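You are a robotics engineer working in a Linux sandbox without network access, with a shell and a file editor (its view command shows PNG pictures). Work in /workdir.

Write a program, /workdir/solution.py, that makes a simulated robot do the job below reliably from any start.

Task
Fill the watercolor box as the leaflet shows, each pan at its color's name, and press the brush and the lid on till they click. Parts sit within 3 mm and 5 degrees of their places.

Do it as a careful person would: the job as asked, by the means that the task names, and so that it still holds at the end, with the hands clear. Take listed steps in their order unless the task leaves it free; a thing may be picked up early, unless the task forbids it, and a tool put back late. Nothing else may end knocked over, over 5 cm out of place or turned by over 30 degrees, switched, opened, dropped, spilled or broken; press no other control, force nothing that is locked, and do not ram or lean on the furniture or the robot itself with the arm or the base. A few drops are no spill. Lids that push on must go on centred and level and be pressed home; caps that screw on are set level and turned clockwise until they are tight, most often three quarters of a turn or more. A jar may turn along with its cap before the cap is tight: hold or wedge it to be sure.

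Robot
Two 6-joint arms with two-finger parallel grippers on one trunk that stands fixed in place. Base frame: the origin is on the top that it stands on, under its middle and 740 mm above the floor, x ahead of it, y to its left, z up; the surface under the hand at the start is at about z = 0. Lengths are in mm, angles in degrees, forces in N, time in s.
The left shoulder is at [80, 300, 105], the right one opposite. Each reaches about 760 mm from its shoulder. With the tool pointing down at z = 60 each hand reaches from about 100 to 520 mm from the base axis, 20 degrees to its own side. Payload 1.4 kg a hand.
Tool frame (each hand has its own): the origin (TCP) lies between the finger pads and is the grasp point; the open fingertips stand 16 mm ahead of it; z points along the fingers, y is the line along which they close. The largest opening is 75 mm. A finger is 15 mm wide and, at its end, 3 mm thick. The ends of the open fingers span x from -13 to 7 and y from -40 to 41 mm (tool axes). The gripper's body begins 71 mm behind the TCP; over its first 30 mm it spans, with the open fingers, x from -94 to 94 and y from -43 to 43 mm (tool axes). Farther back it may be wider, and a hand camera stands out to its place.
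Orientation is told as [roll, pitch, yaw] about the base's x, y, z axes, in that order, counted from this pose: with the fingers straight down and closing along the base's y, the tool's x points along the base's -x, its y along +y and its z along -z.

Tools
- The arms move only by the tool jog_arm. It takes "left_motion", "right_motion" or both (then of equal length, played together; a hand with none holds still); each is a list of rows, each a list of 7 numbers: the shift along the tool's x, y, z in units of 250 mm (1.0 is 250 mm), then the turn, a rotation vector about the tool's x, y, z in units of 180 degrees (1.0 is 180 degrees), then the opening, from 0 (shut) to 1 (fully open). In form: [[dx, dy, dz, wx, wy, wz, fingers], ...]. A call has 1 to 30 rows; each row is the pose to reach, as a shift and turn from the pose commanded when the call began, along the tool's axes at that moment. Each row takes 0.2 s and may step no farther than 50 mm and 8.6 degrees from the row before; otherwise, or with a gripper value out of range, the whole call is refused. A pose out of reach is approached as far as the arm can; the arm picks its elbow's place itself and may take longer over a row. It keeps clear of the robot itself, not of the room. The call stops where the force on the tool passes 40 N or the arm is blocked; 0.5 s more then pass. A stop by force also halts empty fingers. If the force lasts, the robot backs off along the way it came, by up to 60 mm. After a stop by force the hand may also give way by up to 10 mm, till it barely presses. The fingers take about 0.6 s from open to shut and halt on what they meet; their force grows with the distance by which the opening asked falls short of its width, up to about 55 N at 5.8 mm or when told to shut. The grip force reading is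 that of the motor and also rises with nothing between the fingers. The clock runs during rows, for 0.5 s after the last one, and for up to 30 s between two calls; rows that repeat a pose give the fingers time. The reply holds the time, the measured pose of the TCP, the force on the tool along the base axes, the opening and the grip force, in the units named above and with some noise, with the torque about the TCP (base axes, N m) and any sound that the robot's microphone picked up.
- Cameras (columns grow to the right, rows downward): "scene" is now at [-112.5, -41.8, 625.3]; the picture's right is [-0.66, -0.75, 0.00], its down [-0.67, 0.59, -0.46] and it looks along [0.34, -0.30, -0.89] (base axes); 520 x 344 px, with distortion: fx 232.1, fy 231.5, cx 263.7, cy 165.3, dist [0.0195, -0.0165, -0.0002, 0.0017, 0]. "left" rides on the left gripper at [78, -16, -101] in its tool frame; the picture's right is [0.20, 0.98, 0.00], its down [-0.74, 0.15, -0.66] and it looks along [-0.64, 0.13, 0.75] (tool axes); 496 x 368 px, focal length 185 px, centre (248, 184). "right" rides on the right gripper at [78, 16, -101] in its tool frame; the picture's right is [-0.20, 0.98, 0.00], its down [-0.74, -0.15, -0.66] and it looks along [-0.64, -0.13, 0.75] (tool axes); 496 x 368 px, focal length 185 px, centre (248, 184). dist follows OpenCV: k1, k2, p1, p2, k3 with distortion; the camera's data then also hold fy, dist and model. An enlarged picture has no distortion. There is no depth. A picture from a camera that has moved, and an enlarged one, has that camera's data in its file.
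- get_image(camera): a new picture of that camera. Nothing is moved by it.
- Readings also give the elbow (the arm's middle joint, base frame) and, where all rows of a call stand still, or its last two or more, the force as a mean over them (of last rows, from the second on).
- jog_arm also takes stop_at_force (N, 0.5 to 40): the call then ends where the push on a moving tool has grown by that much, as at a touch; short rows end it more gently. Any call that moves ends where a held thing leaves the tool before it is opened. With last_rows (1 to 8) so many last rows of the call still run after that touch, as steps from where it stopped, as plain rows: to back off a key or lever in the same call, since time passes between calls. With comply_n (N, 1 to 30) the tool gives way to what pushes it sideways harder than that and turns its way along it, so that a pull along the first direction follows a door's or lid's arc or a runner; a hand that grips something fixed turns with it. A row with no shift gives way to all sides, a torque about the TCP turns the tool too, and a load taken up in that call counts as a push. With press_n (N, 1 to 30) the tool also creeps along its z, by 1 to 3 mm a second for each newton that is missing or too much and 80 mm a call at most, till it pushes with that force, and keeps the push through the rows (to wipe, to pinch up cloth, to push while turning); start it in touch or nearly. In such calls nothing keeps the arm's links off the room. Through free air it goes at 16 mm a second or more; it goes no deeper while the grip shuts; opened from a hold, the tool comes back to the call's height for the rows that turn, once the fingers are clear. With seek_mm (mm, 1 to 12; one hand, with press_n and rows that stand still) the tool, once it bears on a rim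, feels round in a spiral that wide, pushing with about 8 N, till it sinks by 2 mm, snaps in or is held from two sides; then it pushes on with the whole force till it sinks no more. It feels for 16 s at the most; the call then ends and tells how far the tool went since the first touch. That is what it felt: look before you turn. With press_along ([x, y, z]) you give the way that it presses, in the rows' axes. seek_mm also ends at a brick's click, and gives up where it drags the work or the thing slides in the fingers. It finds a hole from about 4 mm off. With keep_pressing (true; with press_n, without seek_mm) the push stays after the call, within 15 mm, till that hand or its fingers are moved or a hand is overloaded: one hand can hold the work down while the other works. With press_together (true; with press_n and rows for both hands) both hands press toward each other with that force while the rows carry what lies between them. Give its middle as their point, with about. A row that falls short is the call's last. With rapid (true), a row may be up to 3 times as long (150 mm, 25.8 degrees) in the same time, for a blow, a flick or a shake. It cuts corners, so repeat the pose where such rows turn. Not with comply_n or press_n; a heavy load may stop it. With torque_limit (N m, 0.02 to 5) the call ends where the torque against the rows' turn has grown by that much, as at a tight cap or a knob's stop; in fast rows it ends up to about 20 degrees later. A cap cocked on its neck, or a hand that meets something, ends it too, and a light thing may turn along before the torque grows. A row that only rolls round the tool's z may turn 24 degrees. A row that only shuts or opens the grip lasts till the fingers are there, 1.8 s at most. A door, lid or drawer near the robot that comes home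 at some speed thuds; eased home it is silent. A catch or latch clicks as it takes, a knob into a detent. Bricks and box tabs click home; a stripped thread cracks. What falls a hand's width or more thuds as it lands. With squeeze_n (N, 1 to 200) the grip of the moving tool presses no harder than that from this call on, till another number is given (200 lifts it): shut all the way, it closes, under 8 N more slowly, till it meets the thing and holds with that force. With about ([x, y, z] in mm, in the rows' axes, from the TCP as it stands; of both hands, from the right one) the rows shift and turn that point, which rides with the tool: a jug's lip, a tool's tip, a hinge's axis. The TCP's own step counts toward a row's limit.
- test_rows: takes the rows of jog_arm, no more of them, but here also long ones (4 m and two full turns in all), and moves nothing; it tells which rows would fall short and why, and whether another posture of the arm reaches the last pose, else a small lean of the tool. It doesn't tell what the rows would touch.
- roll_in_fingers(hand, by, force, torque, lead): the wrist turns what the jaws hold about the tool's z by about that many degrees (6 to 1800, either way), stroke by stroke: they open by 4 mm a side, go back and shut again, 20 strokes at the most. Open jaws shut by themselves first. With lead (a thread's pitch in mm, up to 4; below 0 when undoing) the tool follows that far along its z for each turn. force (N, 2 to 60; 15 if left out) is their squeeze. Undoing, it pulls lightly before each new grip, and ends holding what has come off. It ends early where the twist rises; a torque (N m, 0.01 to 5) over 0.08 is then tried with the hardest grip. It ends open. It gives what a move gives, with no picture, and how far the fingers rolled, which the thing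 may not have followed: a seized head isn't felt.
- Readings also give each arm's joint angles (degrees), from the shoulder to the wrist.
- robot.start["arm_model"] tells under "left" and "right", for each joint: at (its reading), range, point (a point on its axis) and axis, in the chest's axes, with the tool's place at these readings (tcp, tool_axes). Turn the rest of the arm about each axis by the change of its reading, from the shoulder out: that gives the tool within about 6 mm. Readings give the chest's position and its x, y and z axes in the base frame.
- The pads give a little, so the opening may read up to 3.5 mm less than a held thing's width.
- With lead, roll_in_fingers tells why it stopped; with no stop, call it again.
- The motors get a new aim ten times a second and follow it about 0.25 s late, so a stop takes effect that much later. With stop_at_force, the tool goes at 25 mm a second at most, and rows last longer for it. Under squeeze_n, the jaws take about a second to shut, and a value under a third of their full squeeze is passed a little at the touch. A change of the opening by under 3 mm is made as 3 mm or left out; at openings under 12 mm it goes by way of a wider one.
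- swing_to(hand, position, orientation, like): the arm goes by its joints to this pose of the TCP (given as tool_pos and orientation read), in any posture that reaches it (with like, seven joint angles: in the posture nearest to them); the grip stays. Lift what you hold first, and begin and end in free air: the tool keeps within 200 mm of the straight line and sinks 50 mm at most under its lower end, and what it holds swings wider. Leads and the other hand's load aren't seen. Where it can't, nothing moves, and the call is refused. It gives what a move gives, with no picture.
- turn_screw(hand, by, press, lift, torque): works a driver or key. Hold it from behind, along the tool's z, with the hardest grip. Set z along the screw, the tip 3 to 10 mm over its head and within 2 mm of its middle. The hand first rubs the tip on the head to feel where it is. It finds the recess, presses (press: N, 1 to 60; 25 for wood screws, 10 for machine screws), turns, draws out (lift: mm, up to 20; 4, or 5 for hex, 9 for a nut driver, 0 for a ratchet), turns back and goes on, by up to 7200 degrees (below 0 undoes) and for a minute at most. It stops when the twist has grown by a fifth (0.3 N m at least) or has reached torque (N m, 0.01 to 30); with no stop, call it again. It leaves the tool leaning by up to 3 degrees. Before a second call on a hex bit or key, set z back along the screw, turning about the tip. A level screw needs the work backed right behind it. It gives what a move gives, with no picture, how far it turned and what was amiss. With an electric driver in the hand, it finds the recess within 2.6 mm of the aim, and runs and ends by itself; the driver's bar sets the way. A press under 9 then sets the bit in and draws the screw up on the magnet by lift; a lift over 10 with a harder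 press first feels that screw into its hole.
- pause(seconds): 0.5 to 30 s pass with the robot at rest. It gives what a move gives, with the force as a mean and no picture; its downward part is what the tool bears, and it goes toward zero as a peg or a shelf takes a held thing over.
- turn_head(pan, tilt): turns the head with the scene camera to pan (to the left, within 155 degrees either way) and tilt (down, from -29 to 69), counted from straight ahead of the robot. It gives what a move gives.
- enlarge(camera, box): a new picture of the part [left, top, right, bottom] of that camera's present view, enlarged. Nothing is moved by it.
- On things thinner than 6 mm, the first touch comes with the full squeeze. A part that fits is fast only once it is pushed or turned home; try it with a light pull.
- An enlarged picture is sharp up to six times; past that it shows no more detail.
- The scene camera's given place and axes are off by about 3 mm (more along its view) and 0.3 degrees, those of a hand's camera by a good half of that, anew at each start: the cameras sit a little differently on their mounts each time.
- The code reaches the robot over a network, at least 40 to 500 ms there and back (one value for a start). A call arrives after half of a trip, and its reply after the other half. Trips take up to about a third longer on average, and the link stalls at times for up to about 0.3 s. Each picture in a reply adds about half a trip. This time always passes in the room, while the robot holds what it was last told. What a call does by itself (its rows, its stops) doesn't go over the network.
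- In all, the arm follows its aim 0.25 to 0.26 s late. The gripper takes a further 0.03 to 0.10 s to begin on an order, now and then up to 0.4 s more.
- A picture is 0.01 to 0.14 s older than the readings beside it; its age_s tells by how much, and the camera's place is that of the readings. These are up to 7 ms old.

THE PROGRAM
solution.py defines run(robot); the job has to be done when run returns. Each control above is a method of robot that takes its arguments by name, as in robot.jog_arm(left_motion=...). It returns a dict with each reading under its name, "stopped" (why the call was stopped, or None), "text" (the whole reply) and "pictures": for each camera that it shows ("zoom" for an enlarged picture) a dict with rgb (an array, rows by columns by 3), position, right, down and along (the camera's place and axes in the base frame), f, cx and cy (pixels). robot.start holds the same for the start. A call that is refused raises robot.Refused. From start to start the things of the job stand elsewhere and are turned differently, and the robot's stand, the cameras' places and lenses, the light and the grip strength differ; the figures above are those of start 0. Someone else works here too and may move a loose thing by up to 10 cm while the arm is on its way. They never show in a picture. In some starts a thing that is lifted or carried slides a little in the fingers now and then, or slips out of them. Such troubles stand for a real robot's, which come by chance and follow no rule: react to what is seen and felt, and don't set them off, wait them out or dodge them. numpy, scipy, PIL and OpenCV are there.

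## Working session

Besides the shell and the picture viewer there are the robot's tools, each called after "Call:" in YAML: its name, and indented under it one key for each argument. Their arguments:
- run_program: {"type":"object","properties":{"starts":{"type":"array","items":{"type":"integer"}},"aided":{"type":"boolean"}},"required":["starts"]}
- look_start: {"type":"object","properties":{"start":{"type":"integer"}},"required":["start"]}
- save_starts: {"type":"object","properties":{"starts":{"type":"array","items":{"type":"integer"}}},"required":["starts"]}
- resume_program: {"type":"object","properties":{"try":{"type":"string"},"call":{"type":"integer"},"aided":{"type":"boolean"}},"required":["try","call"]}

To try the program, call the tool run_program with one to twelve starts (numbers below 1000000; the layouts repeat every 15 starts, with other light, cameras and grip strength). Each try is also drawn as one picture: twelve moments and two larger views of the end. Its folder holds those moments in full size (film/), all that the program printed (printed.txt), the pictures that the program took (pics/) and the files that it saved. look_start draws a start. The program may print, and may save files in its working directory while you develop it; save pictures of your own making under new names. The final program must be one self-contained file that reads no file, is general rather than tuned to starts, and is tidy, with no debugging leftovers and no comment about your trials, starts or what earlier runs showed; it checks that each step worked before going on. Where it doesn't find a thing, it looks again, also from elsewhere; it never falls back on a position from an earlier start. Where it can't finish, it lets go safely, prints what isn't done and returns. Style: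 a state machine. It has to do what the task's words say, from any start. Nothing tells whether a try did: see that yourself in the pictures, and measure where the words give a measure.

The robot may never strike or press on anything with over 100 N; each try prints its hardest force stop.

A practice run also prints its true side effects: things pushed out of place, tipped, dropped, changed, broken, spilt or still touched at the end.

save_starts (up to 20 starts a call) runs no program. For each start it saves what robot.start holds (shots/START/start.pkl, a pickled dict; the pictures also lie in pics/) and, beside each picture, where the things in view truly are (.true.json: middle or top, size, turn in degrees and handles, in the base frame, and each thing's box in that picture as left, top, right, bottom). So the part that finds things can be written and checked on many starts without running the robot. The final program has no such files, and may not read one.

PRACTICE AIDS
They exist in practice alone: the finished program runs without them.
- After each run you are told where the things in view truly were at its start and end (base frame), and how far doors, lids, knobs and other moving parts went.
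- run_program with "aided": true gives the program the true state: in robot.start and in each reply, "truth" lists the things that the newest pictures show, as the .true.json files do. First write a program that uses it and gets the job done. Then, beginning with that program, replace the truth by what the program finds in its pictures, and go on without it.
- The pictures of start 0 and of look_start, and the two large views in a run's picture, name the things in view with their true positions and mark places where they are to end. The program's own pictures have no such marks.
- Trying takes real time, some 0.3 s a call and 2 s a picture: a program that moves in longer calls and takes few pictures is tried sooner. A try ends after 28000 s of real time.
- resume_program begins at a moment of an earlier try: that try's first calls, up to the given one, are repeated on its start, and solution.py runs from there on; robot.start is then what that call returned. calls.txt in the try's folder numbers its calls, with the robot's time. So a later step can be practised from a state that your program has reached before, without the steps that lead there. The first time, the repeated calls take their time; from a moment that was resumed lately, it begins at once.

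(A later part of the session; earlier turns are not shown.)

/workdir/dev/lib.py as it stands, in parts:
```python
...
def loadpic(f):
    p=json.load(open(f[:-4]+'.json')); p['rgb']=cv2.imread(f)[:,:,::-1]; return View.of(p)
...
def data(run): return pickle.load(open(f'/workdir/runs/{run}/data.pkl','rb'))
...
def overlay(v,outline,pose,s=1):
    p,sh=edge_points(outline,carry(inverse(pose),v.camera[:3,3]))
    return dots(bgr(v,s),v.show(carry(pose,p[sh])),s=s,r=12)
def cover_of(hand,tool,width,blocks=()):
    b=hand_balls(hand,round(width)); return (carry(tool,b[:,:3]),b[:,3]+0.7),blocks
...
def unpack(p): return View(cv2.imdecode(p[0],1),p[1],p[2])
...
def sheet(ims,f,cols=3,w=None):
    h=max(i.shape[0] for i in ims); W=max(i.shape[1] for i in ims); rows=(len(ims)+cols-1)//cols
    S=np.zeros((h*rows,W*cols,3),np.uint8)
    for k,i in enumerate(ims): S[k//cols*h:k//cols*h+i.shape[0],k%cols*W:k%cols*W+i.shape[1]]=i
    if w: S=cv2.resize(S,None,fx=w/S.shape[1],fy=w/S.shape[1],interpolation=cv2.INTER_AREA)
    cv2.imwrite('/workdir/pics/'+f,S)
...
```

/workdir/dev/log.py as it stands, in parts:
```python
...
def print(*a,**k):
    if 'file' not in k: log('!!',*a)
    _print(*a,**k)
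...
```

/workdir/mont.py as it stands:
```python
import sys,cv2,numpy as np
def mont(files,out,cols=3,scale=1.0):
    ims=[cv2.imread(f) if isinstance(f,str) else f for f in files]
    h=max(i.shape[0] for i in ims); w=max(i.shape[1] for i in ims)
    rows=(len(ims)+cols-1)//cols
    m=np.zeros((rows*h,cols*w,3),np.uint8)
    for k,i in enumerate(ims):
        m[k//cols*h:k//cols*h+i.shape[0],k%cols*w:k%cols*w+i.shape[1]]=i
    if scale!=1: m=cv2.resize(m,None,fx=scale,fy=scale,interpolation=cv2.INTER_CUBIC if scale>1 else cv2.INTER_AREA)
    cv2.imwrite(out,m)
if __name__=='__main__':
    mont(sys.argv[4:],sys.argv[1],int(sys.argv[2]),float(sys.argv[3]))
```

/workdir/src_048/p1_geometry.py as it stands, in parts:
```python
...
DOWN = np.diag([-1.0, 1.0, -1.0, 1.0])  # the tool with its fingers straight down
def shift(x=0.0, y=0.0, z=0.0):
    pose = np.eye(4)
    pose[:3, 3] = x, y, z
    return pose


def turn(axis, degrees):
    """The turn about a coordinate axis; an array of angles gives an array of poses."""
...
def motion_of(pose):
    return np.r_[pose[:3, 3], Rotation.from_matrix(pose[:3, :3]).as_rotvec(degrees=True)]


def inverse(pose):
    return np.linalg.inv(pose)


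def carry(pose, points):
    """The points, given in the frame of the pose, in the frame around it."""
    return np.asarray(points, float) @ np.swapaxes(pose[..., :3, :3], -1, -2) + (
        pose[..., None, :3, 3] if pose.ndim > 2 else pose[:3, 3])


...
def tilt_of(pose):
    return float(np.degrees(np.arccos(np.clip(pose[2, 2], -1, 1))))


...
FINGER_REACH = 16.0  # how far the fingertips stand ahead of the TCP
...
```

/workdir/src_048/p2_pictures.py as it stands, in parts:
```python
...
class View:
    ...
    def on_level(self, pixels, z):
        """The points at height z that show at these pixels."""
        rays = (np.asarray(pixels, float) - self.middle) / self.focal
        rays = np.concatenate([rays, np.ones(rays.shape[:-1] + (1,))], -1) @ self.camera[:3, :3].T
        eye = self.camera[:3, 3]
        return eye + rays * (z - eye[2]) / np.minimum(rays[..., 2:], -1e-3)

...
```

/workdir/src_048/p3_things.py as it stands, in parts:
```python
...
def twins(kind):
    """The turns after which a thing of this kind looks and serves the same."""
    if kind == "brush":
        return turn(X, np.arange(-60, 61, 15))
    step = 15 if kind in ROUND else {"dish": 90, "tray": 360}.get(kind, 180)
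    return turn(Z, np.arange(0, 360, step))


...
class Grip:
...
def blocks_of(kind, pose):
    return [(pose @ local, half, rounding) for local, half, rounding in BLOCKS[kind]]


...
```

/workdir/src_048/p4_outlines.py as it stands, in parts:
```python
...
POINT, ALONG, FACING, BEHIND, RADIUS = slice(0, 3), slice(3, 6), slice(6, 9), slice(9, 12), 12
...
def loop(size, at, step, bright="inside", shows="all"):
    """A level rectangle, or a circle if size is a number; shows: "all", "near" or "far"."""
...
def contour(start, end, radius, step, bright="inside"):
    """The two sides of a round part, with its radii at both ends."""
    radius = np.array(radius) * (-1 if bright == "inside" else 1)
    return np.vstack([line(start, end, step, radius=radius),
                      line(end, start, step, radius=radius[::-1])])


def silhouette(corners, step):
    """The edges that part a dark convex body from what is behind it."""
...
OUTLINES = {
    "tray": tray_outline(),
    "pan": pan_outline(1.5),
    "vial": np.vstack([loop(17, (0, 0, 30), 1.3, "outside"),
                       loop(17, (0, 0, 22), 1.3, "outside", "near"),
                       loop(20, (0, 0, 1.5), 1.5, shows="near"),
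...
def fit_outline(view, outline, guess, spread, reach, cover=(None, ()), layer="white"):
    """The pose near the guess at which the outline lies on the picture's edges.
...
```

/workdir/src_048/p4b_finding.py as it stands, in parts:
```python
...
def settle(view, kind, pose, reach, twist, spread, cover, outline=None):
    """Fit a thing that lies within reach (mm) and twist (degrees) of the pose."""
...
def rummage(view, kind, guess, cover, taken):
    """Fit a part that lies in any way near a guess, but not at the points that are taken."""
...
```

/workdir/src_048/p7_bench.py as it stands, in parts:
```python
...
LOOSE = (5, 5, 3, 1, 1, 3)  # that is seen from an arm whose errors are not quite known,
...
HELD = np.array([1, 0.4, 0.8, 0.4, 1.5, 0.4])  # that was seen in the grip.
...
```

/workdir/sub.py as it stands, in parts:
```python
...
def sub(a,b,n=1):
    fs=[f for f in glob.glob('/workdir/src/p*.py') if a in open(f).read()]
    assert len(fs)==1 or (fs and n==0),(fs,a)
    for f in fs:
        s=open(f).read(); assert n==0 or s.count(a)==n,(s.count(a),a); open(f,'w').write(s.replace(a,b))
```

View /workdir/pics/a.png

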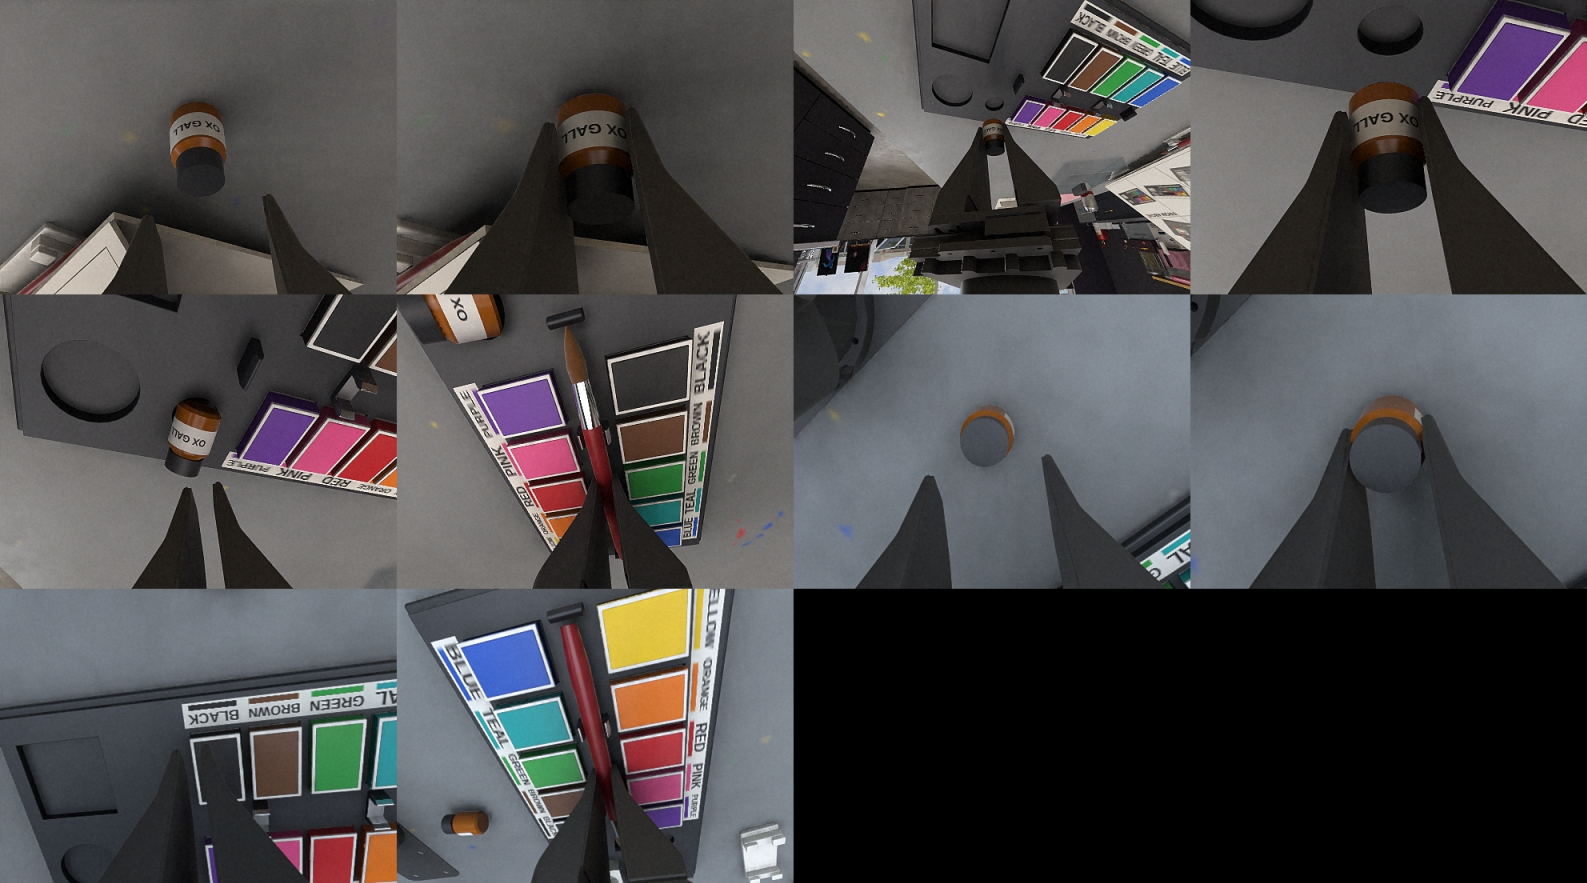

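```bash
cd /workdir; cat sub.py; cat dev/v8.py; cat dev/t10.py; ls dev; cat runs/049_start100/pics/453_zoom.json; nproc
```

```text
import glob
def sub(a,b,n=1):
    fs=[f for f in glob.glob('/workdir/src/p*.py') if a in open(f).read()]
    assert len(fs)==1 or (fs and n==0),(fs,a)
    for f in fs:
        s=open(f).read(); assert n==0 or s.count(a)==n,(s.count(a),a); open(f,'w').write(s.replace(a,b))
from lib import *
import os,re
kind=sys.argv[1]; runs=sorted(os.path.basename(r) for p in sys.argv[2:] for r in glob.glob(f'/workdir/runs/{p}*'))
ims=[]
for run in runs:
    L=open(f'/workdir/runs/{run}/log.txt').read().splitlines(); name=None; D=None
    for i,l in enumerate(L):
        m=re.match(r'\s*(\d+)\s+\d+ ([A-Z_]+) (\w*)',l)
        if m: name=m.group(3)
        if ' seated ' in l and name==kind:
            n=int(l.split()[0]); D=D or data(run)
            d=[d for d in D if d[0]==n and d[1]!='scene'][0]; t=[d for d in D if d[0]<n and d[1]!='scene'][-1]
            v=unpack(d[2]); vt=unpack(t[2]); parts=job_parts(); P=next(p for p in parts if p.name==kind)
            for p in parts[:parts.index(P)+1]: p.done=True
            cov=cover_of(d[1],d[3],d[4])
            fr=hunt(vt,tray_outline(parts),d[6]['tray'],np.array([5,5,2,.7,.7,1.]),cov)
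            g=fr.pose@P.seat; cover=(cov[0],blocks_of('tray',fr.pose)[:1])
            f=fit_outline(v,OUTLINES[P.kind],g,(2,2,2,3,3,2),2.5,cover,LAYERS[P.kind])
            print(run,n,'tray %.2f'%fr.share,'direct %.2f/%.2f'%(f.share,f.sight),motion_of(inverse(g)@f.pose).round(1),sits(P.kind,inverse(g)@f.pose),'|',l[19:66],re.findall(r'\] (\[[^\]]*\]) true',l),re.findall(r'tilt \d+',l))
            im=overlay(v,OUTLINES[P.kind],f.pose,1); c=v.show(carry(g,(0,0,15))).astype(int); h=int(36*v.focal/np.linalg.norm((v.camera-g)[:3,3]))
            im=cv2.getRectSubPix(im,(2*h,2*h),tuple(map(float,c))); im=cv2.resize(im,(260,260),interpolation=cv2.INTER_CUBIC)
            cv2.putText(im,f'{run[9:]}@{n} {f.share:.2f}',(3,14),0,.5,(0,255,255),1); ims.append(im)
sheet(ims,'a.png',6)
from t5 import *
def synth(seed):
    rng=np.random.default_rng(seed); s=seed%15; B=bench_of(s); end=s in(1,2,4,6,7,10)
    if s==5: B.put(part(B,'purple'),flat(109,385,10))
    move=flat(rng.uniform(-25,25),rng.uniform(-120,120) if end else rng.uniform(-330,30) if s==5 else rng.uniform(-30,350),rng.uniform(-5,5))
    B.footholds=B.footholds[:3]; B.leaflet.pose=move@B.leaflet.pose
    things=[B.tray,B.parts[-1],B.parts[-2],*B.parts[:-2]]; old={t:move@t.pose for t in things}
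    for t in things: t.pose=None
    B.rest.pose=None
    for t in things:
        for k in range(500):
            r=15+k/4; yaw=rng.uniform(0,360) if t.kind not in('tray','brush') else rng.choice([0,180])+rng.normal()*(30 if end else 8)
            pose=shift(*rng.normal(size=2)*r)@old[t]@turn(Z,yaw)
            half=BLOCKS[t.kind][0][1]; pts=carry(levelled(pose),np.pad(patch(2*half[:2]+8,(0,0),8),((0,0),(0,1))))+(0,0,2)
            if pts[:,0].min()>20 and np.hypot(*pose[:2,3])<np.hypot(*old[t][:2,3])+25 and gaps(pts,0,B.blocks()+ROBOT_FEET).min()>14: break
        B.put(t,pose)
    B.bare_spots=lambda r,lane:B.table_spots()[gaps(B.table_spots()+(0,0,2),r,[*B.blocks(),*ROBOT_FEET,*lane])>0]
    for a in B.arms:
        a.taught=True; a.looks=5
        def follow(way,opening=None,a=a): a.joints=way[-1]; a.width=opening or a.width
        a.follow=follow
    return B
class Dry(Job):
    def __init__(s,B):
        s.bench=B; B.robot=type('R',(),dict(Refused=KeyError,catches=9)); s.part=s.plan=s.arm=s.frame=None; s.strokes=0; s.shoved=False; s.postponed=set(); s.out=[]
    def survey(s): return s.choose
    def reach(s):
        B,arm,p,pl=s.bench,s.arm,s.part,s.plan; tool=p.pose@pl.twin@pl.grip.tool; look=approach(tool,p.kind)[0]
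        tag=f'{p.name[:3]}:{arm.hand[0]}{pl.cost:.0f}'+'T'*bool(pl.twin[2,3])+'S'*(pl.spot is not None)
        if not B.go(arm,[arm.posture_for(look)],pl.grip.width+14): p.barred.append((arm.hand,tool)); s.out.append(tag+'!go'); raise Trouble('no way')
        if p.kind!='tray':
            arm.load,arm.held,arm.width=p,inverse(pl.grip.tool),pl.grip.width-1; s.frame=B.tray.pose
            ok=B.go(arm,[arm.posture_for(approach(s.tool_at(np.eye(4)),p.kind)[0])]); arm.load=None
            if not ok: s.out.append(tag+'!carry'); raise Trouble('no carry')
        else: arm.joints=arm.posture_for(approach(pl.spot@pl.goal_twin@pl.grip.tool,'tray')[0])
        s.out.append(tag); s.postponed.clear()
        if pl.spot is None: p.done=True; p.pose=B.tray.pose@p.seat
        else: p.moves+=1; B.put(p,pl.spot)
        return s.choose
    def drag(s):
        t=plan_to_pull(s.bench,s.part); s.strokes+=1; s.out.append(f'drag{t.cost:.0f}'); s.part.barred.append((t.arm.hand,t.tool))
        s.bench.put(s.part,shift(*t.way*.9)@s.part.pose); return s.choose
    def shove(s):
        s.shoved=True; t=plan_to_shove(s.bench); s.out.append('shove'+'X'*(t is None))
        if t: s.bench.leaflet.pose=shift(*t.way/2)@levelled(s.bench.leaflet.pose); s.postponed.clear()
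        return s.choose
    def back_off(s): pass
    def finish(s): s.left=[(p.name,p.pose[:2,3].round().tolist()) for p in s.bench.parts if not p.done]
if __name__=='__main__':
  for seed in map(int,sys.argv[1:]):
    t0=time.time(); B=synth(seed); T=B.tray.pose; Ld=B.parts[-1].pose; J=Dry(B); J.run()
    print(seed,'L%d'%(seed%15),'OK' if not J.left else f'FAIL {J.left}',T[:2,3].round(),round(yaw_of(T)),Ld[:2,3].round(),*J.out,f'{time.time()-t0:.0f}s',flush=True)
V0.pkl
ba0.py
ba1.py
ba2.py
collect.py
colours.pkl
e1.py
err1.pkl
err1.py
err2.py
err3.py
exp1.py
f1.txt
f2.txt
faults.py
feas.py
force_clear.py
kin.py
leaflets.pkl
lib.py
lint.py
log.py
m2.py
m3.py
map.py
mk.py
paints.pkl
selfc.pkl
st1.py
t.py
t10.py
t10a.txt
t10b.txt
t11.py
t12.py
t2.py
t3.py
t4.py
t4.txt
t5.py
t6.py
t7.py
t8.py
t9.py
until.py
util.py
v.py
v1.py
v2.py
v3.py
v4.py
v5.py
v6.py
v7.py
v8.py
v9.py
vial_items.pkl
views0.pkl
views1.pkl
views2.pkl
x0.py
x1.py
x10.py
x11.py
x12.py
x13.py
x14.py
x2.py
x3.py
x4.py
x5.py
x6.py
x7.py
x9.py
{"position": [294.1, -243.8, 148.1], "right": [-0.0555, 0.9983, 0.0197], "down": [0.491, 0.0101, 0.8712], "along": [0.8694, 0.058, -0.4907], "f": 462.1, "cx": 253.0, "cy": 307.9, "age_s": 0.041}2
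```

```bash
cd /workdir; cat dev/lib.py; cat dev/t5.py | head -30; cp -r src src_049; PYTHONPATH=. python3 - <<'EOF'
from sub import sub
# --- things
sub('''ROUND = ("vial", "cup")
''','''ROUND = ("vial", "cup")
FALLEN = shift(-15, 0, 10) @ turn(Y, 90)  # the vial on its side, with its cap toward x
''')
sub('''def sits(kind, offset):''','''def releases(kind):
    """The twins, and for the vial also a tilt: let go on its foot's edge, it rights itself."""
    tilts = [shift(x) @ turn(Y, 1.5 * x) @ shift(-x) for x in (10, -10)]
    return np.vstack([twins(kind) @ tilt for tilt in [np.eye(4)] + tilts * (kind == "vial")])


def sits(kind, offset):''')
sub('''LEANS = (0, 10, -10, 20, -20, 25, -25, 30, -30, 35, -35)
''','''LEANS = (0, 10, -10, 20, -20, 25, -25, 30, -30, 35, -35)
STEEP_LEANS = (45, -45, 50, -50, 55, -55, 60, -60, 75, -75, 90, -90, 110, -110)
''')
sub('''            found.append(Grip(tool, width, cost, yaw == 90))
    return found
''','''            found.append(Grip(tool, width, cost, yaw == 90))
    if kind == "vial":  # should it fall over, it is taken across its middle or by its ends
        found += [Grip(shift(z=12) @ turn(Y, -lean) @ DOWN @ shift(z=4.5 - FINGER_REACH), 20,
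                       9 + abs(lean) / 20, False) for lean in STEEP_LEANS]
        found += [Grip(shift(z=15) @ turn(X, roll) @ shift(z=depth - FINGER_REACH), 30,
                       18 - depth, False) for roll in (90, -90) for depth in (3, 0)]
    return found
''')
# --- outlines
sub('''def moved(outline, pose):''','''def round_end(z, radius, inner, bright="inside"):
    """The rim at the end of a round part; inner is a height farther in and the radius there."""
    angles = np.radians(np.arange(0, 360, 8))
    edges = silhouette([(size * np.cos(angle), size * np.sin(angle), height)
                        for height, size in ((z, radius), inner) for angle in angles], 9)
    edges[:, ALONG] *= -1 if bright == "inside" else 1
    return edges[abs(edges[:, 2] - z) < 0.1]


def moved(outline, pose):''')
sub('''              loop(7.8, (0, 0, 57.1), 0.6, shows="near")]
    angles = np.radians(np.arange(0, 360, 8))
    butt = silhouette([(radius * np.cos(angle), radius * np.sin(angle), z)
                       for z, radius in ((-75, 3.2), (-66, 4.2)) for angle in angles], 9)
    butt[:, ALONG] *= -1
    return moved(np.vstack(edges + [butt[butt[:, 2] < -74.9]]), turn(Y, 90))
''','''              loop(7.8, (0, 0, 57.1), 0.6, shows="near"), round_end(-75, 3.2, (-66, 4.2))]
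    return moved(np.vstack(edges), turn(Y, 90))
''')
sub('''    "vial": np.vstack([loop(17, (0, 0, 30), 1.3, "outside"),
                       loop(17, (0, 0, 22), 1.3, "outside", "near"),
                       loop(20, (0, 0, 1.5), 1.5, shows="near"),
''','''    "vial": np.vstack([round_end(30, 8.5, (22, 8.5), "outside"), round_end(1.5, 10, (9, 10)),
                       loop(17, (0, 0, 22), 1.3, "outside", "near"),
''')
EOF
cat dev/x14.py | head -30; cat dev/t12.py | head -30
```

```text
import glob,sys,pickle,json,time
sys.path.insert(0,'/workdir')
from mont import mont
for f in sorted(glob.glob('/workdir/src/p*.py')): exec(compile(open(f).read(),f,'exec'))
COLOURS=WARM_ROW+COOL_ROW
np.set_printoptions(suppress=True,linewidth=200,precision=2)
def q6(hand,j):
    s=-SIDE[hand]
    return np.array([s*j[0],j[1],j[3],j[4],s*(j[5]-90),s*j[6]])
def start(s): return pickle.load(open(f'/workdir/shots/{s}/start.pkl','rb'))
def truth(s):
    th={}
    for c in ['scene','left','right']:
        for t in json.load(open(f'/workdir/shots/{s}/pics/000_{c}.true.json'))['things']: th[t['name']]=t
    return th
def loadpic(f):
    p=json.load(open(f[:-4]+'.json')); p['rgb']=cv2.imread(f)[:,:,::-1]; return View.of(p)
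def dots(im,px,col=(0,255,0),s=1,r=10):
    for u in px.reshape(-1,2):
        if abs(u).max()<5000: cv2.circle(im,(int((u[0]*s-.5)*16),int((u[1]*s-.5)*16)),r,col,-1,cv2.LINE_AA,4)
    return im
def bgr(v,s=1): return cv2.resize(v.rgb[:,:,::-1],None,fx=s,fy=s,interpolation=cv2.INTER_CUBIC)
def data(run): return pickle.load(open(f'/workdir/runs/{run}/data.pkl','rb'))
def texture(v,pose,xr,yr,s=8,g=2):
    xs=np.arange(xr[0],xr[1],1/s); ys=np.arange(yr[1],yr[0],-1/s)
    P=np.stack(list(np.meshgrid(xs,ys))+[np.zeros((len(ys),len(xs)))],-1)
    im=np.ascontiguousarray(sample(v.rgb,v.show(carry(pose,P.reshape(-1,3))).reshape(P.shape[:2]+(2,)))[:,:,::-1])
    for x in range(int(np.ceil(xr[0]/g))*g,int(xr[1]),g):
        for y in range(int(np.ceil(yr[0]/g))*g,int(yr[1]),g):
            im[int(round((yr[1]-y)*s))%len(ys),int(round((x-xr[0])*s))%len(xs)]=(0,255,0) if x%(5*g) and y%(5*g) else (255,0,255)
    return im
def overlay(v,outline,pose,s=1):
    p,sh=edge_points(outline,carry(inverse(pose),v.camera[:3,3]))
    return dots(bgr(v,s),v.show(carry(pose,p[sh])),s=s,r=12)
def cover_of(hand,tool,width,blocks=()):
    b=hand_balls(hand,round(width)); return (carry(tool,b[:,:3]),b[:,3]+0.7),blocks
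def residuals(v,outline,pose,cover,layer='white',reach=0.8):
    eye=v.camera[:3,3]; p,sh=edge_points(outline,carry(inverse(pose),eye)); P=carry(pose,p)
    px=v.show(P); use=sh&~hidden(eye,P,*cover)&v.holds(px,3)
    al=v.show(carry(pose,p+outline[:,ALONG]*.1))-px; ac=np.c_[al[:,1],-al[:,0]]/np.hypot(*al.T)[:,None]
    sc=v.focal/carry(inverse(v.camera),P)[:,2]
    o,s=edge_offsets(v,layer,px,ac,max(1.5,reach*np.median(sc))); return o/sc,s,use
def sloop(size,nominal,z,step,bright='inside',shows='all',at=(0,0)):
    o=loop(nominal,(0,0,z),step,bright,shows); o[:,:2]=o[:,:2]*np.array(size)/nominal+at; return o
def tune(make,x0,things,views,layer='white',reaches=(1.5,1,.7,.5,.5),far=330,wts=0.01,fixz=True):
    """things: list of (x,y,yaw,z,[views])"""
    n=len(x0); x=np.r_[x0,np.ravel([t[:3] for t in things])]; xi=x.copy()
    for reach in reaches:
        M=[]
        for k,t in enumerate(things):
            pose=flat(*x[n+3*k:n+3+3*k],t[3]); O=make(x[:n])
            for v,cov in (t[4] if len(t)>4 else views):
                if np.linalg.norm(v.camera[:3,3]-pose[:3,3])>far or not v.holds(v.show(pose[:3,3]),5): continue
                o,s,u=residuals(v,O,pose,cov,layer,reach); u&=s>0.15
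                p,_=edge_points(O,carry(inverse(pose),v.camera[:3,3]))
                P=carry(pose,p); px=v.show(P); al=v.show(carry(pose,p+O[:,ALONG]*.1))-px; ac=np.c_[al[:,1],-al[:,0]]/np.hypot(*al.T)[:,None]
                sc=v.focal/carry(inverse(v.camera),P)[:,2]
                M.append((k,v,u,(px+ac*(o*sc)[:,None])[u],ac[u]))
        def f(y):
            O=make(y[:n]); out=[]
            for k,v,u,m,ac in M:
                pose=flat(*y[n+3*k:n+3+3*k],things[k][3]); p,_=edge_points(O[u],carry(inverse(pose),v.camera[:3,3]))
                out.append(((v.show(carry(pose,p))-m)*ac).sum(1))
            return np.concatenate(out+[(y-xi)*wts])
        r=least_squares(f,x,loss='soft_l1',f_scale=.3,max_nfev=12); x=r.x
    print(len(M),len(r.fun),np.median(abs(r.fun)).round(2),x[:n]); print((x-xi)[n:].reshape(-1,3).round(1).tolist())
    return x
def replay(s,run='007',quiet=False):
    S=start(s); D=data(f'{run}_start{s}')
    class R: start=S
    arm=Arm(R,'right'); th=truth(s); T=flat(*th['watercolor tray']['centre'][:2],th['watercolor tray']['yaw'])
    d=[d for d in D if d[0] in COLOURS][1]; arm.width=d[5]; arm.find_fingertips(View(*d[1][1]))
    def views(d,i):
        arm.joints=d[3]; vs=[View(*x) for x in i]
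        for v in vs: v.camera=arm.pose@arm.mount
        return vs
    for d in D:
        if d[0]=='tray':
            v=views(d,[d[1]]); g=v[0].camera@inverse(d[1][2])@d[4]
            f=fit_outline(v,OUTLINES['tray'],g,(20,20,10,3,3,5),4,cover_of('right',arm.pose,75)); arm.learn(f.pose,T,(1,1,.6,.2,.2,.25))
        if d[0] in COLOURS and apart(d[6],d[7])<3:
            v=views(d,d[1])[1:]; O=OUTLINES['pan']
            pl=grid(np.arange(-6,6.1,1),np.arange(-6,6.1,1),(-2,0,2))+(*d[6][:2,3],yaw_of(d[6])); g=flat(*pl[outline_contrast(v[0],O[::2],pl,2).argmax()])
            f=fit_outline(v,O,g,(5,5,3,1.5,1.5,3),1,cover_of('right',arm.pose,d[5]))
            if not quiet: print(d[0][:4],'%.2f'%f.share,motion_of(inverse(d[6])@f.pose),f.spread)
            arm.learn(f.pose,d[6],(1,1,1,2,2,.6))
    return {d[0]:(views(d,d[1]),cover_of('right',arm.pose,d[5]),d[6]) for d in D if d[0] not in('tray','survey')}
def tune6(make,x0,obs,layer,reaches=(3,2,1.2,.8,.6,.5),wts=0.01):
    """obs: list of (view,pose,cover,spread6); free pose for each picture"""
    n=len(x0); x=np.r_[x0,np.zeros(6*len(obs))]; xi=x.copy(); W=np.r_[np.zeros(n)+wts,np.concatenate([0.5/np.array(o[3],float) for o in obs])]
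    for reach in reaches:
        M=[]; O=make(x[:n])
        for k,(v,p0,cov,_) in enumerate(obs):
            pose=p0@nudge(x[n+6*k:n+6+6*k]); o,s,u=residuals(v,O,pose,cov,layer,reach); u&=s>0.15
            p,_=edge_points(O,carry(inverse(pose),v.camera[:3,3]))
            P=carry(pose,p); px=v.show(P); al=v.show(carry(pose,p+O[:,ALONG]*.1))-px; ac=np.c_[al[:,1],-al[:,0]]/np.hypot(*al.T)[:,None]
            sc=v.focal/carry(inverse(v.camera),P)[:,2]
            M.append((k,v,u,(px+ac*(o*sc)[:,None])[u],ac[u]))
        def f(y):
            O=make(y[:n]); out=[]
            for k,v,u,m,ac in M:
                pose=obs[k][1]@nudge(y[n+6*k:n+6+6*k]); p,_=edge_points(O[u],carry(inverse(pose),v.camera[:3,3]))
                out.append(((v.show(carry(pose,p))-m)*ac).sum(1))
            return np.concatenate(out+[(y-xi)*W])
        r=least_squares(f,x,loss='soft_l1',f_scale=.4,max_nfev=8); x=r.x
    print(len(M),len(r.fun),np.median(abs(r.fun)).round(2),x[:n]); print(x[n:].reshape(-1,6).round(1))
    return x[:n],[o[1]@nudge(m) for o,m in zip(obs,x[n:].reshape(-1,6))]
KEY={'vial':'amber vial','cup':'steel water cup','dish':'square mixing dish','brush':'travel brush','lid':'clear lid','tray':'watercolor tray'}
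def tpose(th,name):
    t=th.get(KEY.get(name,name+' paint pan'))
    if t: return flat(t['centre'][0],t['centre'][1],t['yaw'],t['centre'][2] if name=='brush' else t['foot_top_z'][0])
def fake_arms(s,joints=None):
    class R: start=start(s%15)
    arms={h:Arm(R,h) for h in SIDE}
    for h in joints or (): arms[h].joints=joints[h]
    return arms
def surveys(run):
    s=int(run.split('start')[1]); S=[d for d in data(run) if d[0]=='survey']
    return [(View(*d[1]),list(fake_arms(s,d[2]).values())) for d in S],S[-1][3],S[0][4]
def unpack(p): return View(cv2.imdecode(p[0],1),p[1],p[2])
def looks(run,a,b): return [d for d in data(run) if a<=d[0]<=b and d[1]!='scene']
def sheet(ims,f,cols=3,w=None):
    h=max(i.shape[0] for i in ims); W=max(i.shape[1] for i in ims); rows=(len(ims)+cols-1)//cols
    S=np.zeros((h*rows,W*cols,3),np.uint8)
    for k,i in enumerate(ims): S[k//cols*h:k//cols*h+i.shape[0],k%cols*W:k%cols*W+i.shape[1]]=i
    if w: S=cv2.resize(S,None,fx=w/S.shape[1],fy=w/S.shape[1],interpolation=cv2.INTER_AREA)
    cv2.imwrite('/workdir/pics/'+f,S)
def bench_at(run,call):
    s=int(run.split('start')[1]); S=pickle.load(open(f'/workdir/runs/{run}/states.pkl','rb'))[call]
    class R: start=start(s%15)
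    b=Bench(R)
    for o,d in zip(b.arms+[b.tray,b.leaflet,b.rest,*b.parts]+[b],S['arms']+S['things']+[S['bench']]): vars(o).update(d)
    for a in b.arms: a.joints=PARKED.copy()
    ov=[d for d in data(run) if d[1]=='scene' and d[0]<=call]
    if ov: v=unpack(ov[-1][2]); b.overviews=[(v,past_robot(v,list(fake_arms(s,ov[-1][3]).values())))]
    return b
def part(b,n): return next(p for p in b.parts if p.name==n)
from feas import *
def bench_of(s):
    parts,tray,L,arms=layout(s)
    class R: start=start(s)
    B=Bench(R); B.leaflet.pose=L; B.put(B.tray,tray)
    for p,q in zip(B.parts,parts): B.put(p,levelled(q.pose,17 if p.kind=='brush' else 0))
    for a in B.arms: a.joints=PARKED.copy()
    return B
if __name__=='__main__':
  for s in (1,2,4,6,7,10):
    B=bench_of(s); lid=B.parts[-1]
    for p in B.parts[:-1]: p.done=True
    B.put(B.tray,B.tray.pose); t0=time.time()
    p=plan_to_draw_in(B,None)
    print(s,'tray',B.tray.pose[:2,3],round(yaw_of(B.tray.pose)),p and (p.arm.hand,round(p.cost,1),p.spot[:2,3],round(180-tilt_of(p.grip.tool))),'%.0fs'%(time.time()-t0))
    if p: B.put(B.tray,p.spot)
    for k in range(7):
        t0=time.time(); t=plan_to_pull(B,lid)
        if not t: print('   none','%.0fs'%(time.time()-t0)); break
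        print('   lid',lid.pose[:2,3],'way',t.way,f'{t.arm.hand} c{t.cost:.1f} at {carry(inverse(lid.pose)@t.tool,(0,0,16))} lean {180-tilt_of(t.tool):.0f} q {t.arm.posture_for(t.tool).round()}','%.0fs'%(time.time()-t0))
        t.rows(); c=shift(*t.tool[:2,3])
        B.put(lid,shift(*t.way*.9)@c@turn(Z,0)@inverse(c)@lid.pose)
        c={}
        for a in B.arms:
            room=B.room(a,lid); c[a.hand]=best_plan(a,'lid',grip_costs(room,'lid',lid.pose,12,1),grip_costs(room,'lid',B.tray.pose@lid.seat,4,.3))
        if min(p.cost for p in c.values())<np.inf: print('   ok',lid.pose[:2,3],{h:(round(p.cost,1),round(180-tilt_of(p.grip.tool))) for h,p in c.items()}); break
def SETUP(job):
    def survey():
        b=job.bench; arm=b.arms[0]; part=next(p for p in b.parts if p.name=='purple')
        b.put(part,flat(109,383,10)); room=b.room(arm,part,other=PARKED)
        opts,turns=grips('pan'),holds('pan')
        c=grip_costs(room,'pan',part.pose,12,1,(),holds)+np.array([[g.cost] for g in opts])
        order=np.argsort(c.ravel()); out=[]
        for k in order[:60]:
            i,j=np.unravel_index(k,c.shape)
            if c[i,j]==np.inf: break
            tool=part.pose@turns[j]@opts[i].tool; q=arm.posture_for(tool); rp=tool_pose('left',q)
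            row=[*(motion_of(inverse(arm.read_pose)@rp)/ROW_UNITS).tolist(),50/75]
            r=b.robot.test_rows(left_motion=[row])
            log('c%.1f w%d'%(c[i,j],opts[i].width),q.round(),room.gaps_at(q[None],hand_balls('left',opts[i].width+12)).ravel(),r['text'][:230].replace('\n',' | '))
            out.append((q,r['text']))
        log(r.keys())
        pickle.dump(out,open('probe.pkl','wb'))
        raise KeyError
    job.survey=survey
from m3 import *
B=synth(int(sys.argv[1])); J=Dry(B); J.run(); print(J.left)
lid=B.parts[-1]; print(lid.pose[:2,3],yaw_of(lid.pose),B.leaflet.pose[:3,3],yaw_of(B.leaflet.pose))
mont([drawB(B,0,0.8)],'/workdir/pics/m.png',1,1)
sl=B.slides(lid); print(len(sl),[ (p[:2,3].round().tolist()) for p in sorted(sl,key=stretch_to)[:5]])
_b=best_stroke
def best_stroke2(bench,arm,points,costs,way):
    s=_b(bench,arm,points,costs,way)
    L=bench.leaflet.pose; bench.leaflet.pose=None; s2=_b(bench,arm,points,costs,way); bench.leaflet.pose=L
    print(arm.hand,way,s.cost,s2.cost); return s
plan_to_pull.__globals__['best_stroke']=best_stroke2
plan_to_pull(B,lid)
```

```bash
cd /workdir/dev; cat > t13.py <<'EOF'
from lib import *
import os
OLD=np.vstack([loop(17,(0,0,30),1.3,"outside"),loop(17,(0,0,22),1.3,"outside","near"),loop(20,(0,0,1.5),1.5,shows="near"),contour((0,0,2),(0,0,19),(10,10),1.5),contour((0,0,23),(0,0,29),(8.5,8.5),1.5,"outside")])
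NEW=OUTLINES['vial']
res={'table':[],'held':[],'seat':[]}; ims=[]
for r in sorted(glob.glob('/workdir/runs/04[57]_*')):
    run=os.path.basename(r)
    for d in data(run):
        if d[1]=='scene' or d[6].get('vial') is None: continue
        v=unpack(d[2])
        if v.focal<300: continue
        cov=cover_of(d[1],d[3],d[4]); T=d[6]['vial']
        if d[5] is not None:
            key='held'; g=d[3]@d[5]; fs=[fit_outline(v,O,g,HELD*2,3,cov,'amber') for O in(OLD,NEW)]
        else:
            key='seat' if T[2,3]>5 else 'table'; g=T
            if key=='seat': cov=(cov[0],blocks_of('tray',d[6]['tray'])[:1])
            fs=[settle(v,'vial',T,12,0,LOOSE,cov,O) for O in(OLD,NEW)]
        m=motion_of(inverse(fs[0].pose)@fs[1].pose)
        res[key].append([fs[0].share,fs[1].share,fs[0].sight,fs[1].sight,*m[:5]])
for k,a in res.items():
    a=np.array(a); print(k,len(a)); print(' mean',a.mean(0)); print(' min ',a.min(0)); print(' max ',a.max(0)); print(' sd  ',a.std(0))
EOF
time python3 t13.py
```

```text
table 25
 mean [ 0.9   0.9   1.    1.   -0.13 -0.08 -0.22 -0.1   0.15]
 min  [ 0.82  0.68  1.    1.   -0.98 -0.87 -3.32 -0.98 -0.2 ]
 max  [0.97 0.99 1.   1.   0.1  0.2  0.22 0.23 1.33]
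 sd   [0.04 0.08 0.   0.   0.29 0.24 0.78 0.29 0.34]
held 96
 mean [ 0.88  0.91  0.78  0.74 -0.    0.01  0.07  0.01 -0.06]
 min  [ 0.59  0.66  0.69  0.62 -1.1  -0.28 -0.58 -0.54 -3.51]
 max  [1.   1.   1.   0.95 1.81 0.74 0.69 0.99 2.1 ]
 sd   [0.08 0.08 0.07 0.06 0.36 0.11 0.16 0.18 0.7 ]
seat 27
 mean [ 0.79  0.78  0.81  0.71  0.13 -0.03  0.39 -0.12 -0.07]
 min  [ 0.52  0.49  0.75  0.67 -0.42 -1.02 -0.22 -1.14 -0.79]
 max  [0.95 0.95 0.92 0.75 2.09 0.65 2.58 0.51 0.49]
 sd   [0.12 0.12 0.05 0.02 0.52 0.34 0.68 0.37 0.37]
real	0m12.007s
user	0m9.566s
sys	0m0.723s
```

```bash
cd /workdir; PYTHONPATH=. python3 - <<'EOF'
from sub import sub
sub('''    "vial": np.vstack([round_end(30, 8.5, (22, 8.5), "outside"), round_end(1.5, 10, (9, 10)),
                       loop(17, (0, 0, 22), 1.3, "outside", "near"),
                       contour((0, 0, 2), (0, 0, 19), (10, 10), 1.5),
                       contour((0, 0, 23), (0, 0, 29), (8.5, 8.5), 1.5, "outside")]),
''','''    "vial": vial_outline(),
''')
sub('''def brush_outline():''','''def vial_outline():
    """The amber glass and the dark cap, also as they show from beneath."""
    top = loop(17, (0, 0, 30), 1.3, "outside")
    top[:, FACING] = 0, 0, 1
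    ends = np.vstack([round_end(30, 8.5, (22, 8.5), "outside"), round_end(0.5, 9.7, (9, 10))])
    return np.vstack([top, ends[(ends[:, FACING] - ends[:, BEHIND])[:, 2] < 0],
                      loop(17, (0, 0, 22), 1.3, "outside", "near"),
                      loop(20, (0, 0, 1.5), 1.5, shows="near"),
                      contour((0, 0, 2), (0, 0, 19), (10, 10), 1.5),
                      contour((0, 0, 23), (0, 0, 29), (8.5, 8.5), 1.5, "outside")])


def brush_outline():''')
EOF
cd dev; python3 t13.py; cat > t14.py <<'EOF'
from lib import *
ims=[]
for f,mid in (('049_start100/pics/453_zoom',(418,-237,23)),('049_start105/pics/622_zoom',(165,-309,10))):
    v=loadpic(f'/workdir/runs/{f}.png'); 
    px={'4':(243,180),'6':(85,294)}[f.split('/')[-1][0]]
    p=v.on_level(np.array(px,float),mid[2]); print(p,mid)
    for off in ((0,0),(10,8),(-15,12),(20,-20)):
        t0=time.time(); g=shift(p[0]+off[0],p[1]+off[1],mid[2]-10)
        fit=rummage(v,'vial',g,(None,()),[(0,0,0)])
        print(off,'%.2f/%.2f'%(fit.share,fit.sight),carry(fit.pose,(0,0,15)),'tilt %.0f'%tilt_of(fit.pose),'%.1fs'%(time.time()-t0))
        im=overlay(v,OUTLINES['vial'],fit.pose,2); ims.append(cv2.getRectSubPix(im,(320,320),(px[0]*2.,px[1]*2.)))
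sheet(ims,'a.png',4)
EOF
python3 t14.py
```

```text
table 25
 mean [ 0.9   0.9   1.    1.    0.01  0.01  0.08 -0.01  0.01]
 min  [ 0.82  0.82  1.    1.   -0.04 -0.   -0.01 -0.35 -0.03]
 max  [0.97 0.97 1.   1.   0.33 0.17 1.81 0.06 0.18]
 sd   [0.04 0.04 0.   0.   0.07 0.03 0.35 0.07 0.04]
held 96
 mean [ 0.88  0.88  0.78  0.78 -0.    0.    0.    0.    0.  ]
 min  [ 0.59  0.59  0.69  0.69 -0.   -0.   -0.   -0.   -0.  ]
 max  [1. 1. 1. 1. 0. 0. 0. 0. 0.]
 sd   [0.08 0.08 0.07 0.07 0.   0.   0.   0.   0.  ]
seat 27
 mean [ 0.79  0.79  0.81  0.81  0.07  0.01  0.07 -0.   -0.03]
 min  [ 0.52  0.61  0.75  0.75 -0.02 -0.07 -0.02 -0.14 -0.59]
 max  [0.95 0.95 0.92 0.92 1.62 0.34 1.81 0.04 0.07]
 sd   [0.12 0.11 0.05 0.05 0.31 0.07 0.34 0.03 0.13]
[ 419.63 -238.06   23.  ] (418, -237, 23)
(0, 0) 0.81/1.00 [ 421.19 -239.76   22.38] tilt 61 1.6s
(10, 8) 0.80/1.00 [ 418.16 -239.69   25.18] tilt 55 1.6s
(-15, 12) 0.90/1.00 [ 418.99 -239.63   24.17] tilt 63 1.6s
(20, -20) 0.86/1.00 [ 420.47 -239.73   22.96] tilt 62 1.6s
[ 168.48 -306.24   10.  ] (165, -309, 10)
(0, 0) 0.67/1.00 [ 159.8  -313.87    1.4 ] tilt 83 1.6s
(10, 8) 0.90/1.00 [ 164.5  -309.93    5.55] tilt 91 1.5s
(-15, 12) 0.77/1.00 [ 162.32 -312.26    3.34] tilt 86 1.6s
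(20, -20) 0.72/1.00 [ 160.98 -313.17    2.24] tilt 85 1.5s
```

View /workdir/pics/a.png

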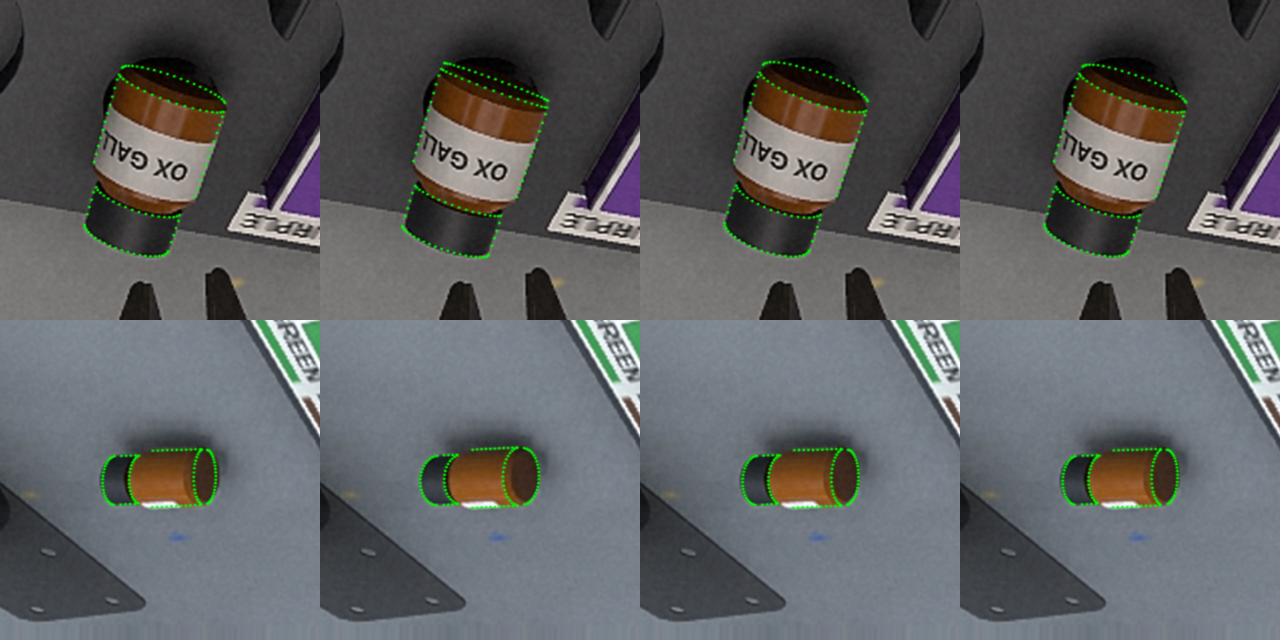

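```bash
cd /workdir; PYTHONPATH=. python3 - <<'EOF'
from sub import sub
sub('''def round_end(z, radius, inner, bright="inside"):
    """The rim at the end of a round part; inner is a height farther in and the radius there."""
    angles = np.radians(np.arange(0, 360, 8))
    edges = silhouette([(size * np.cos(angle), size * np.sin(angle), height)
                        for height, size in ((z, radius), inner) for angle in angles], 9)
    edges[:, ALONG] *= -1 if bright == "inside" else 1
    return edges[abs(edges[:, 2] - z) < 0.1]
''','''def round_end(*profile, bright="inside"):
    """The rim at the end of a round part, from its heights and radii on the way inward."""
    angles = np.radians(np.arange(0, 360, 8))
    edges = silhouette([(radius * np.cos(angle), radius * np.sin(angle), z)
                        for z, radius in profile for angle in angles], 9)
    edges[:, ALONG] *= -1 if bright == "inside" else 1
    return edges[abs(edges[:, 2] - profile[0][0]) < 2]
''')
sub('round_end(-75, 3.2, (-66, 4.2))','round_end((-75, 3.2), (-66, 4.2))')
sub('''    top = loop(17, (0, 0, 30), 1.3, "outside")
    top[:, FACING] = 0, 0, 1
    ends = np.vstack([round_end(30, 8.5, (22, 8.5), "outside"), round_end(0.5, 9.7, (9, 10))])
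    return np.vstack([top, ends[(ends[:, FACING] - ends[:, BEHIND])[:, 2] < 0],
                      loop(17, (0, 0, 22), 1.3, "outside", "near"),
                      loop(20, (0, 0, 1.5), 1.5, shows="near"),
''','''    top, rim = loop(17, (0, 0, 30), 1.3, "outside"), round_end((30, 8.5), (22, 8.5), bright="outside")
    top[:, FACING] = 0, 0, 1
    return np.vstack([top, rim[rim[:, FACING][:, 2] < 0.5], round_end((0, 8.5), (1.5, 10), (9, 10.9)),
                      loop(17, (0, 0, 22), 1.3, "outside", "near"),
''')
EOF
cd dev; python3 t13.py; python3 t14.py
```

```text
table 25
 mean [ 0.9   0.9   1.    1.    0.    0.    0.1  -0.01  0.03]
 min  [ 0.82  0.82  1.    1.   -0.2  -0.12 -0.03 -0.35 -0.07]
 max  [0.97 0.97 1.   1.   0.33 0.17 1.81 0.08 0.4 ]
 sd   [0.04 0.05 0.   0.   0.09 0.05 0.35 0.08 0.1 ]
held 96
 mean [ 0.88  0.88  0.78  0.78 -0.01 -0.    0.01 -0.01  0.02]
 min  [ 0.59  0.6   0.69  0.69 -0.44 -0.12 -0.21 -0.19 -0.97]
 max  [1.   1.   1.   1.   0.54 0.1  0.19 0.13 0.27]
 sd   [0.08 0.08 0.07 0.07 0.12 0.03 0.05 0.05 0.15]
seat 27
 mean [ 0.79  0.8   0.81  0.8   0.06  0.01  0.08 -0.01 -0.03]
 min  [ 0.52  0.61  0.75  0.74 -0.09 -0.08 -0.08 -0.14 -0.59]
 max  [0.95 0.95 0.92 0.92 1.62 0.34 1.81 0.04 0.07]
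 sd   [0.12 0.11 0.05 0.05 0.31 0.07 0.34 0.03 0.13]
[ 419.63 -238.06   23.  ] (418, -237, 23)
(0, 0) 0.95/1.00 [ 419.88 -239.65   23.41] tilt 63 1.8s
(10, 8) 0.96/1.00 [ 419.91 -239.64   23.39] tilt 63 1.7s
(-15, 12) 0.94/1.00 [ 419.83 -239.64   23.47] tilt 63 1.6s
(20, -20) 0.97/1.00 [ 419.69 -239.65   23.59] tilt 63 1.5s
[ 168.48 -306.24   10.  ] (165, -309, 10)
(0, 0) 0.90/1.00 [ 162.11 -312.5     2.92] tilt 85 1.3s
(10, 8) 0.88/1.00 [ 163.57 -311.32    4.27] tilt 85 1.6s
(-15, 12) 0.90/1.00 [ 162.68 -311.99    3.48] tilt 85 1.5s
(20, -20) 0.49/1.00 [ 159.48 -312.17    2.9 ] tilt 72 1.3s
```

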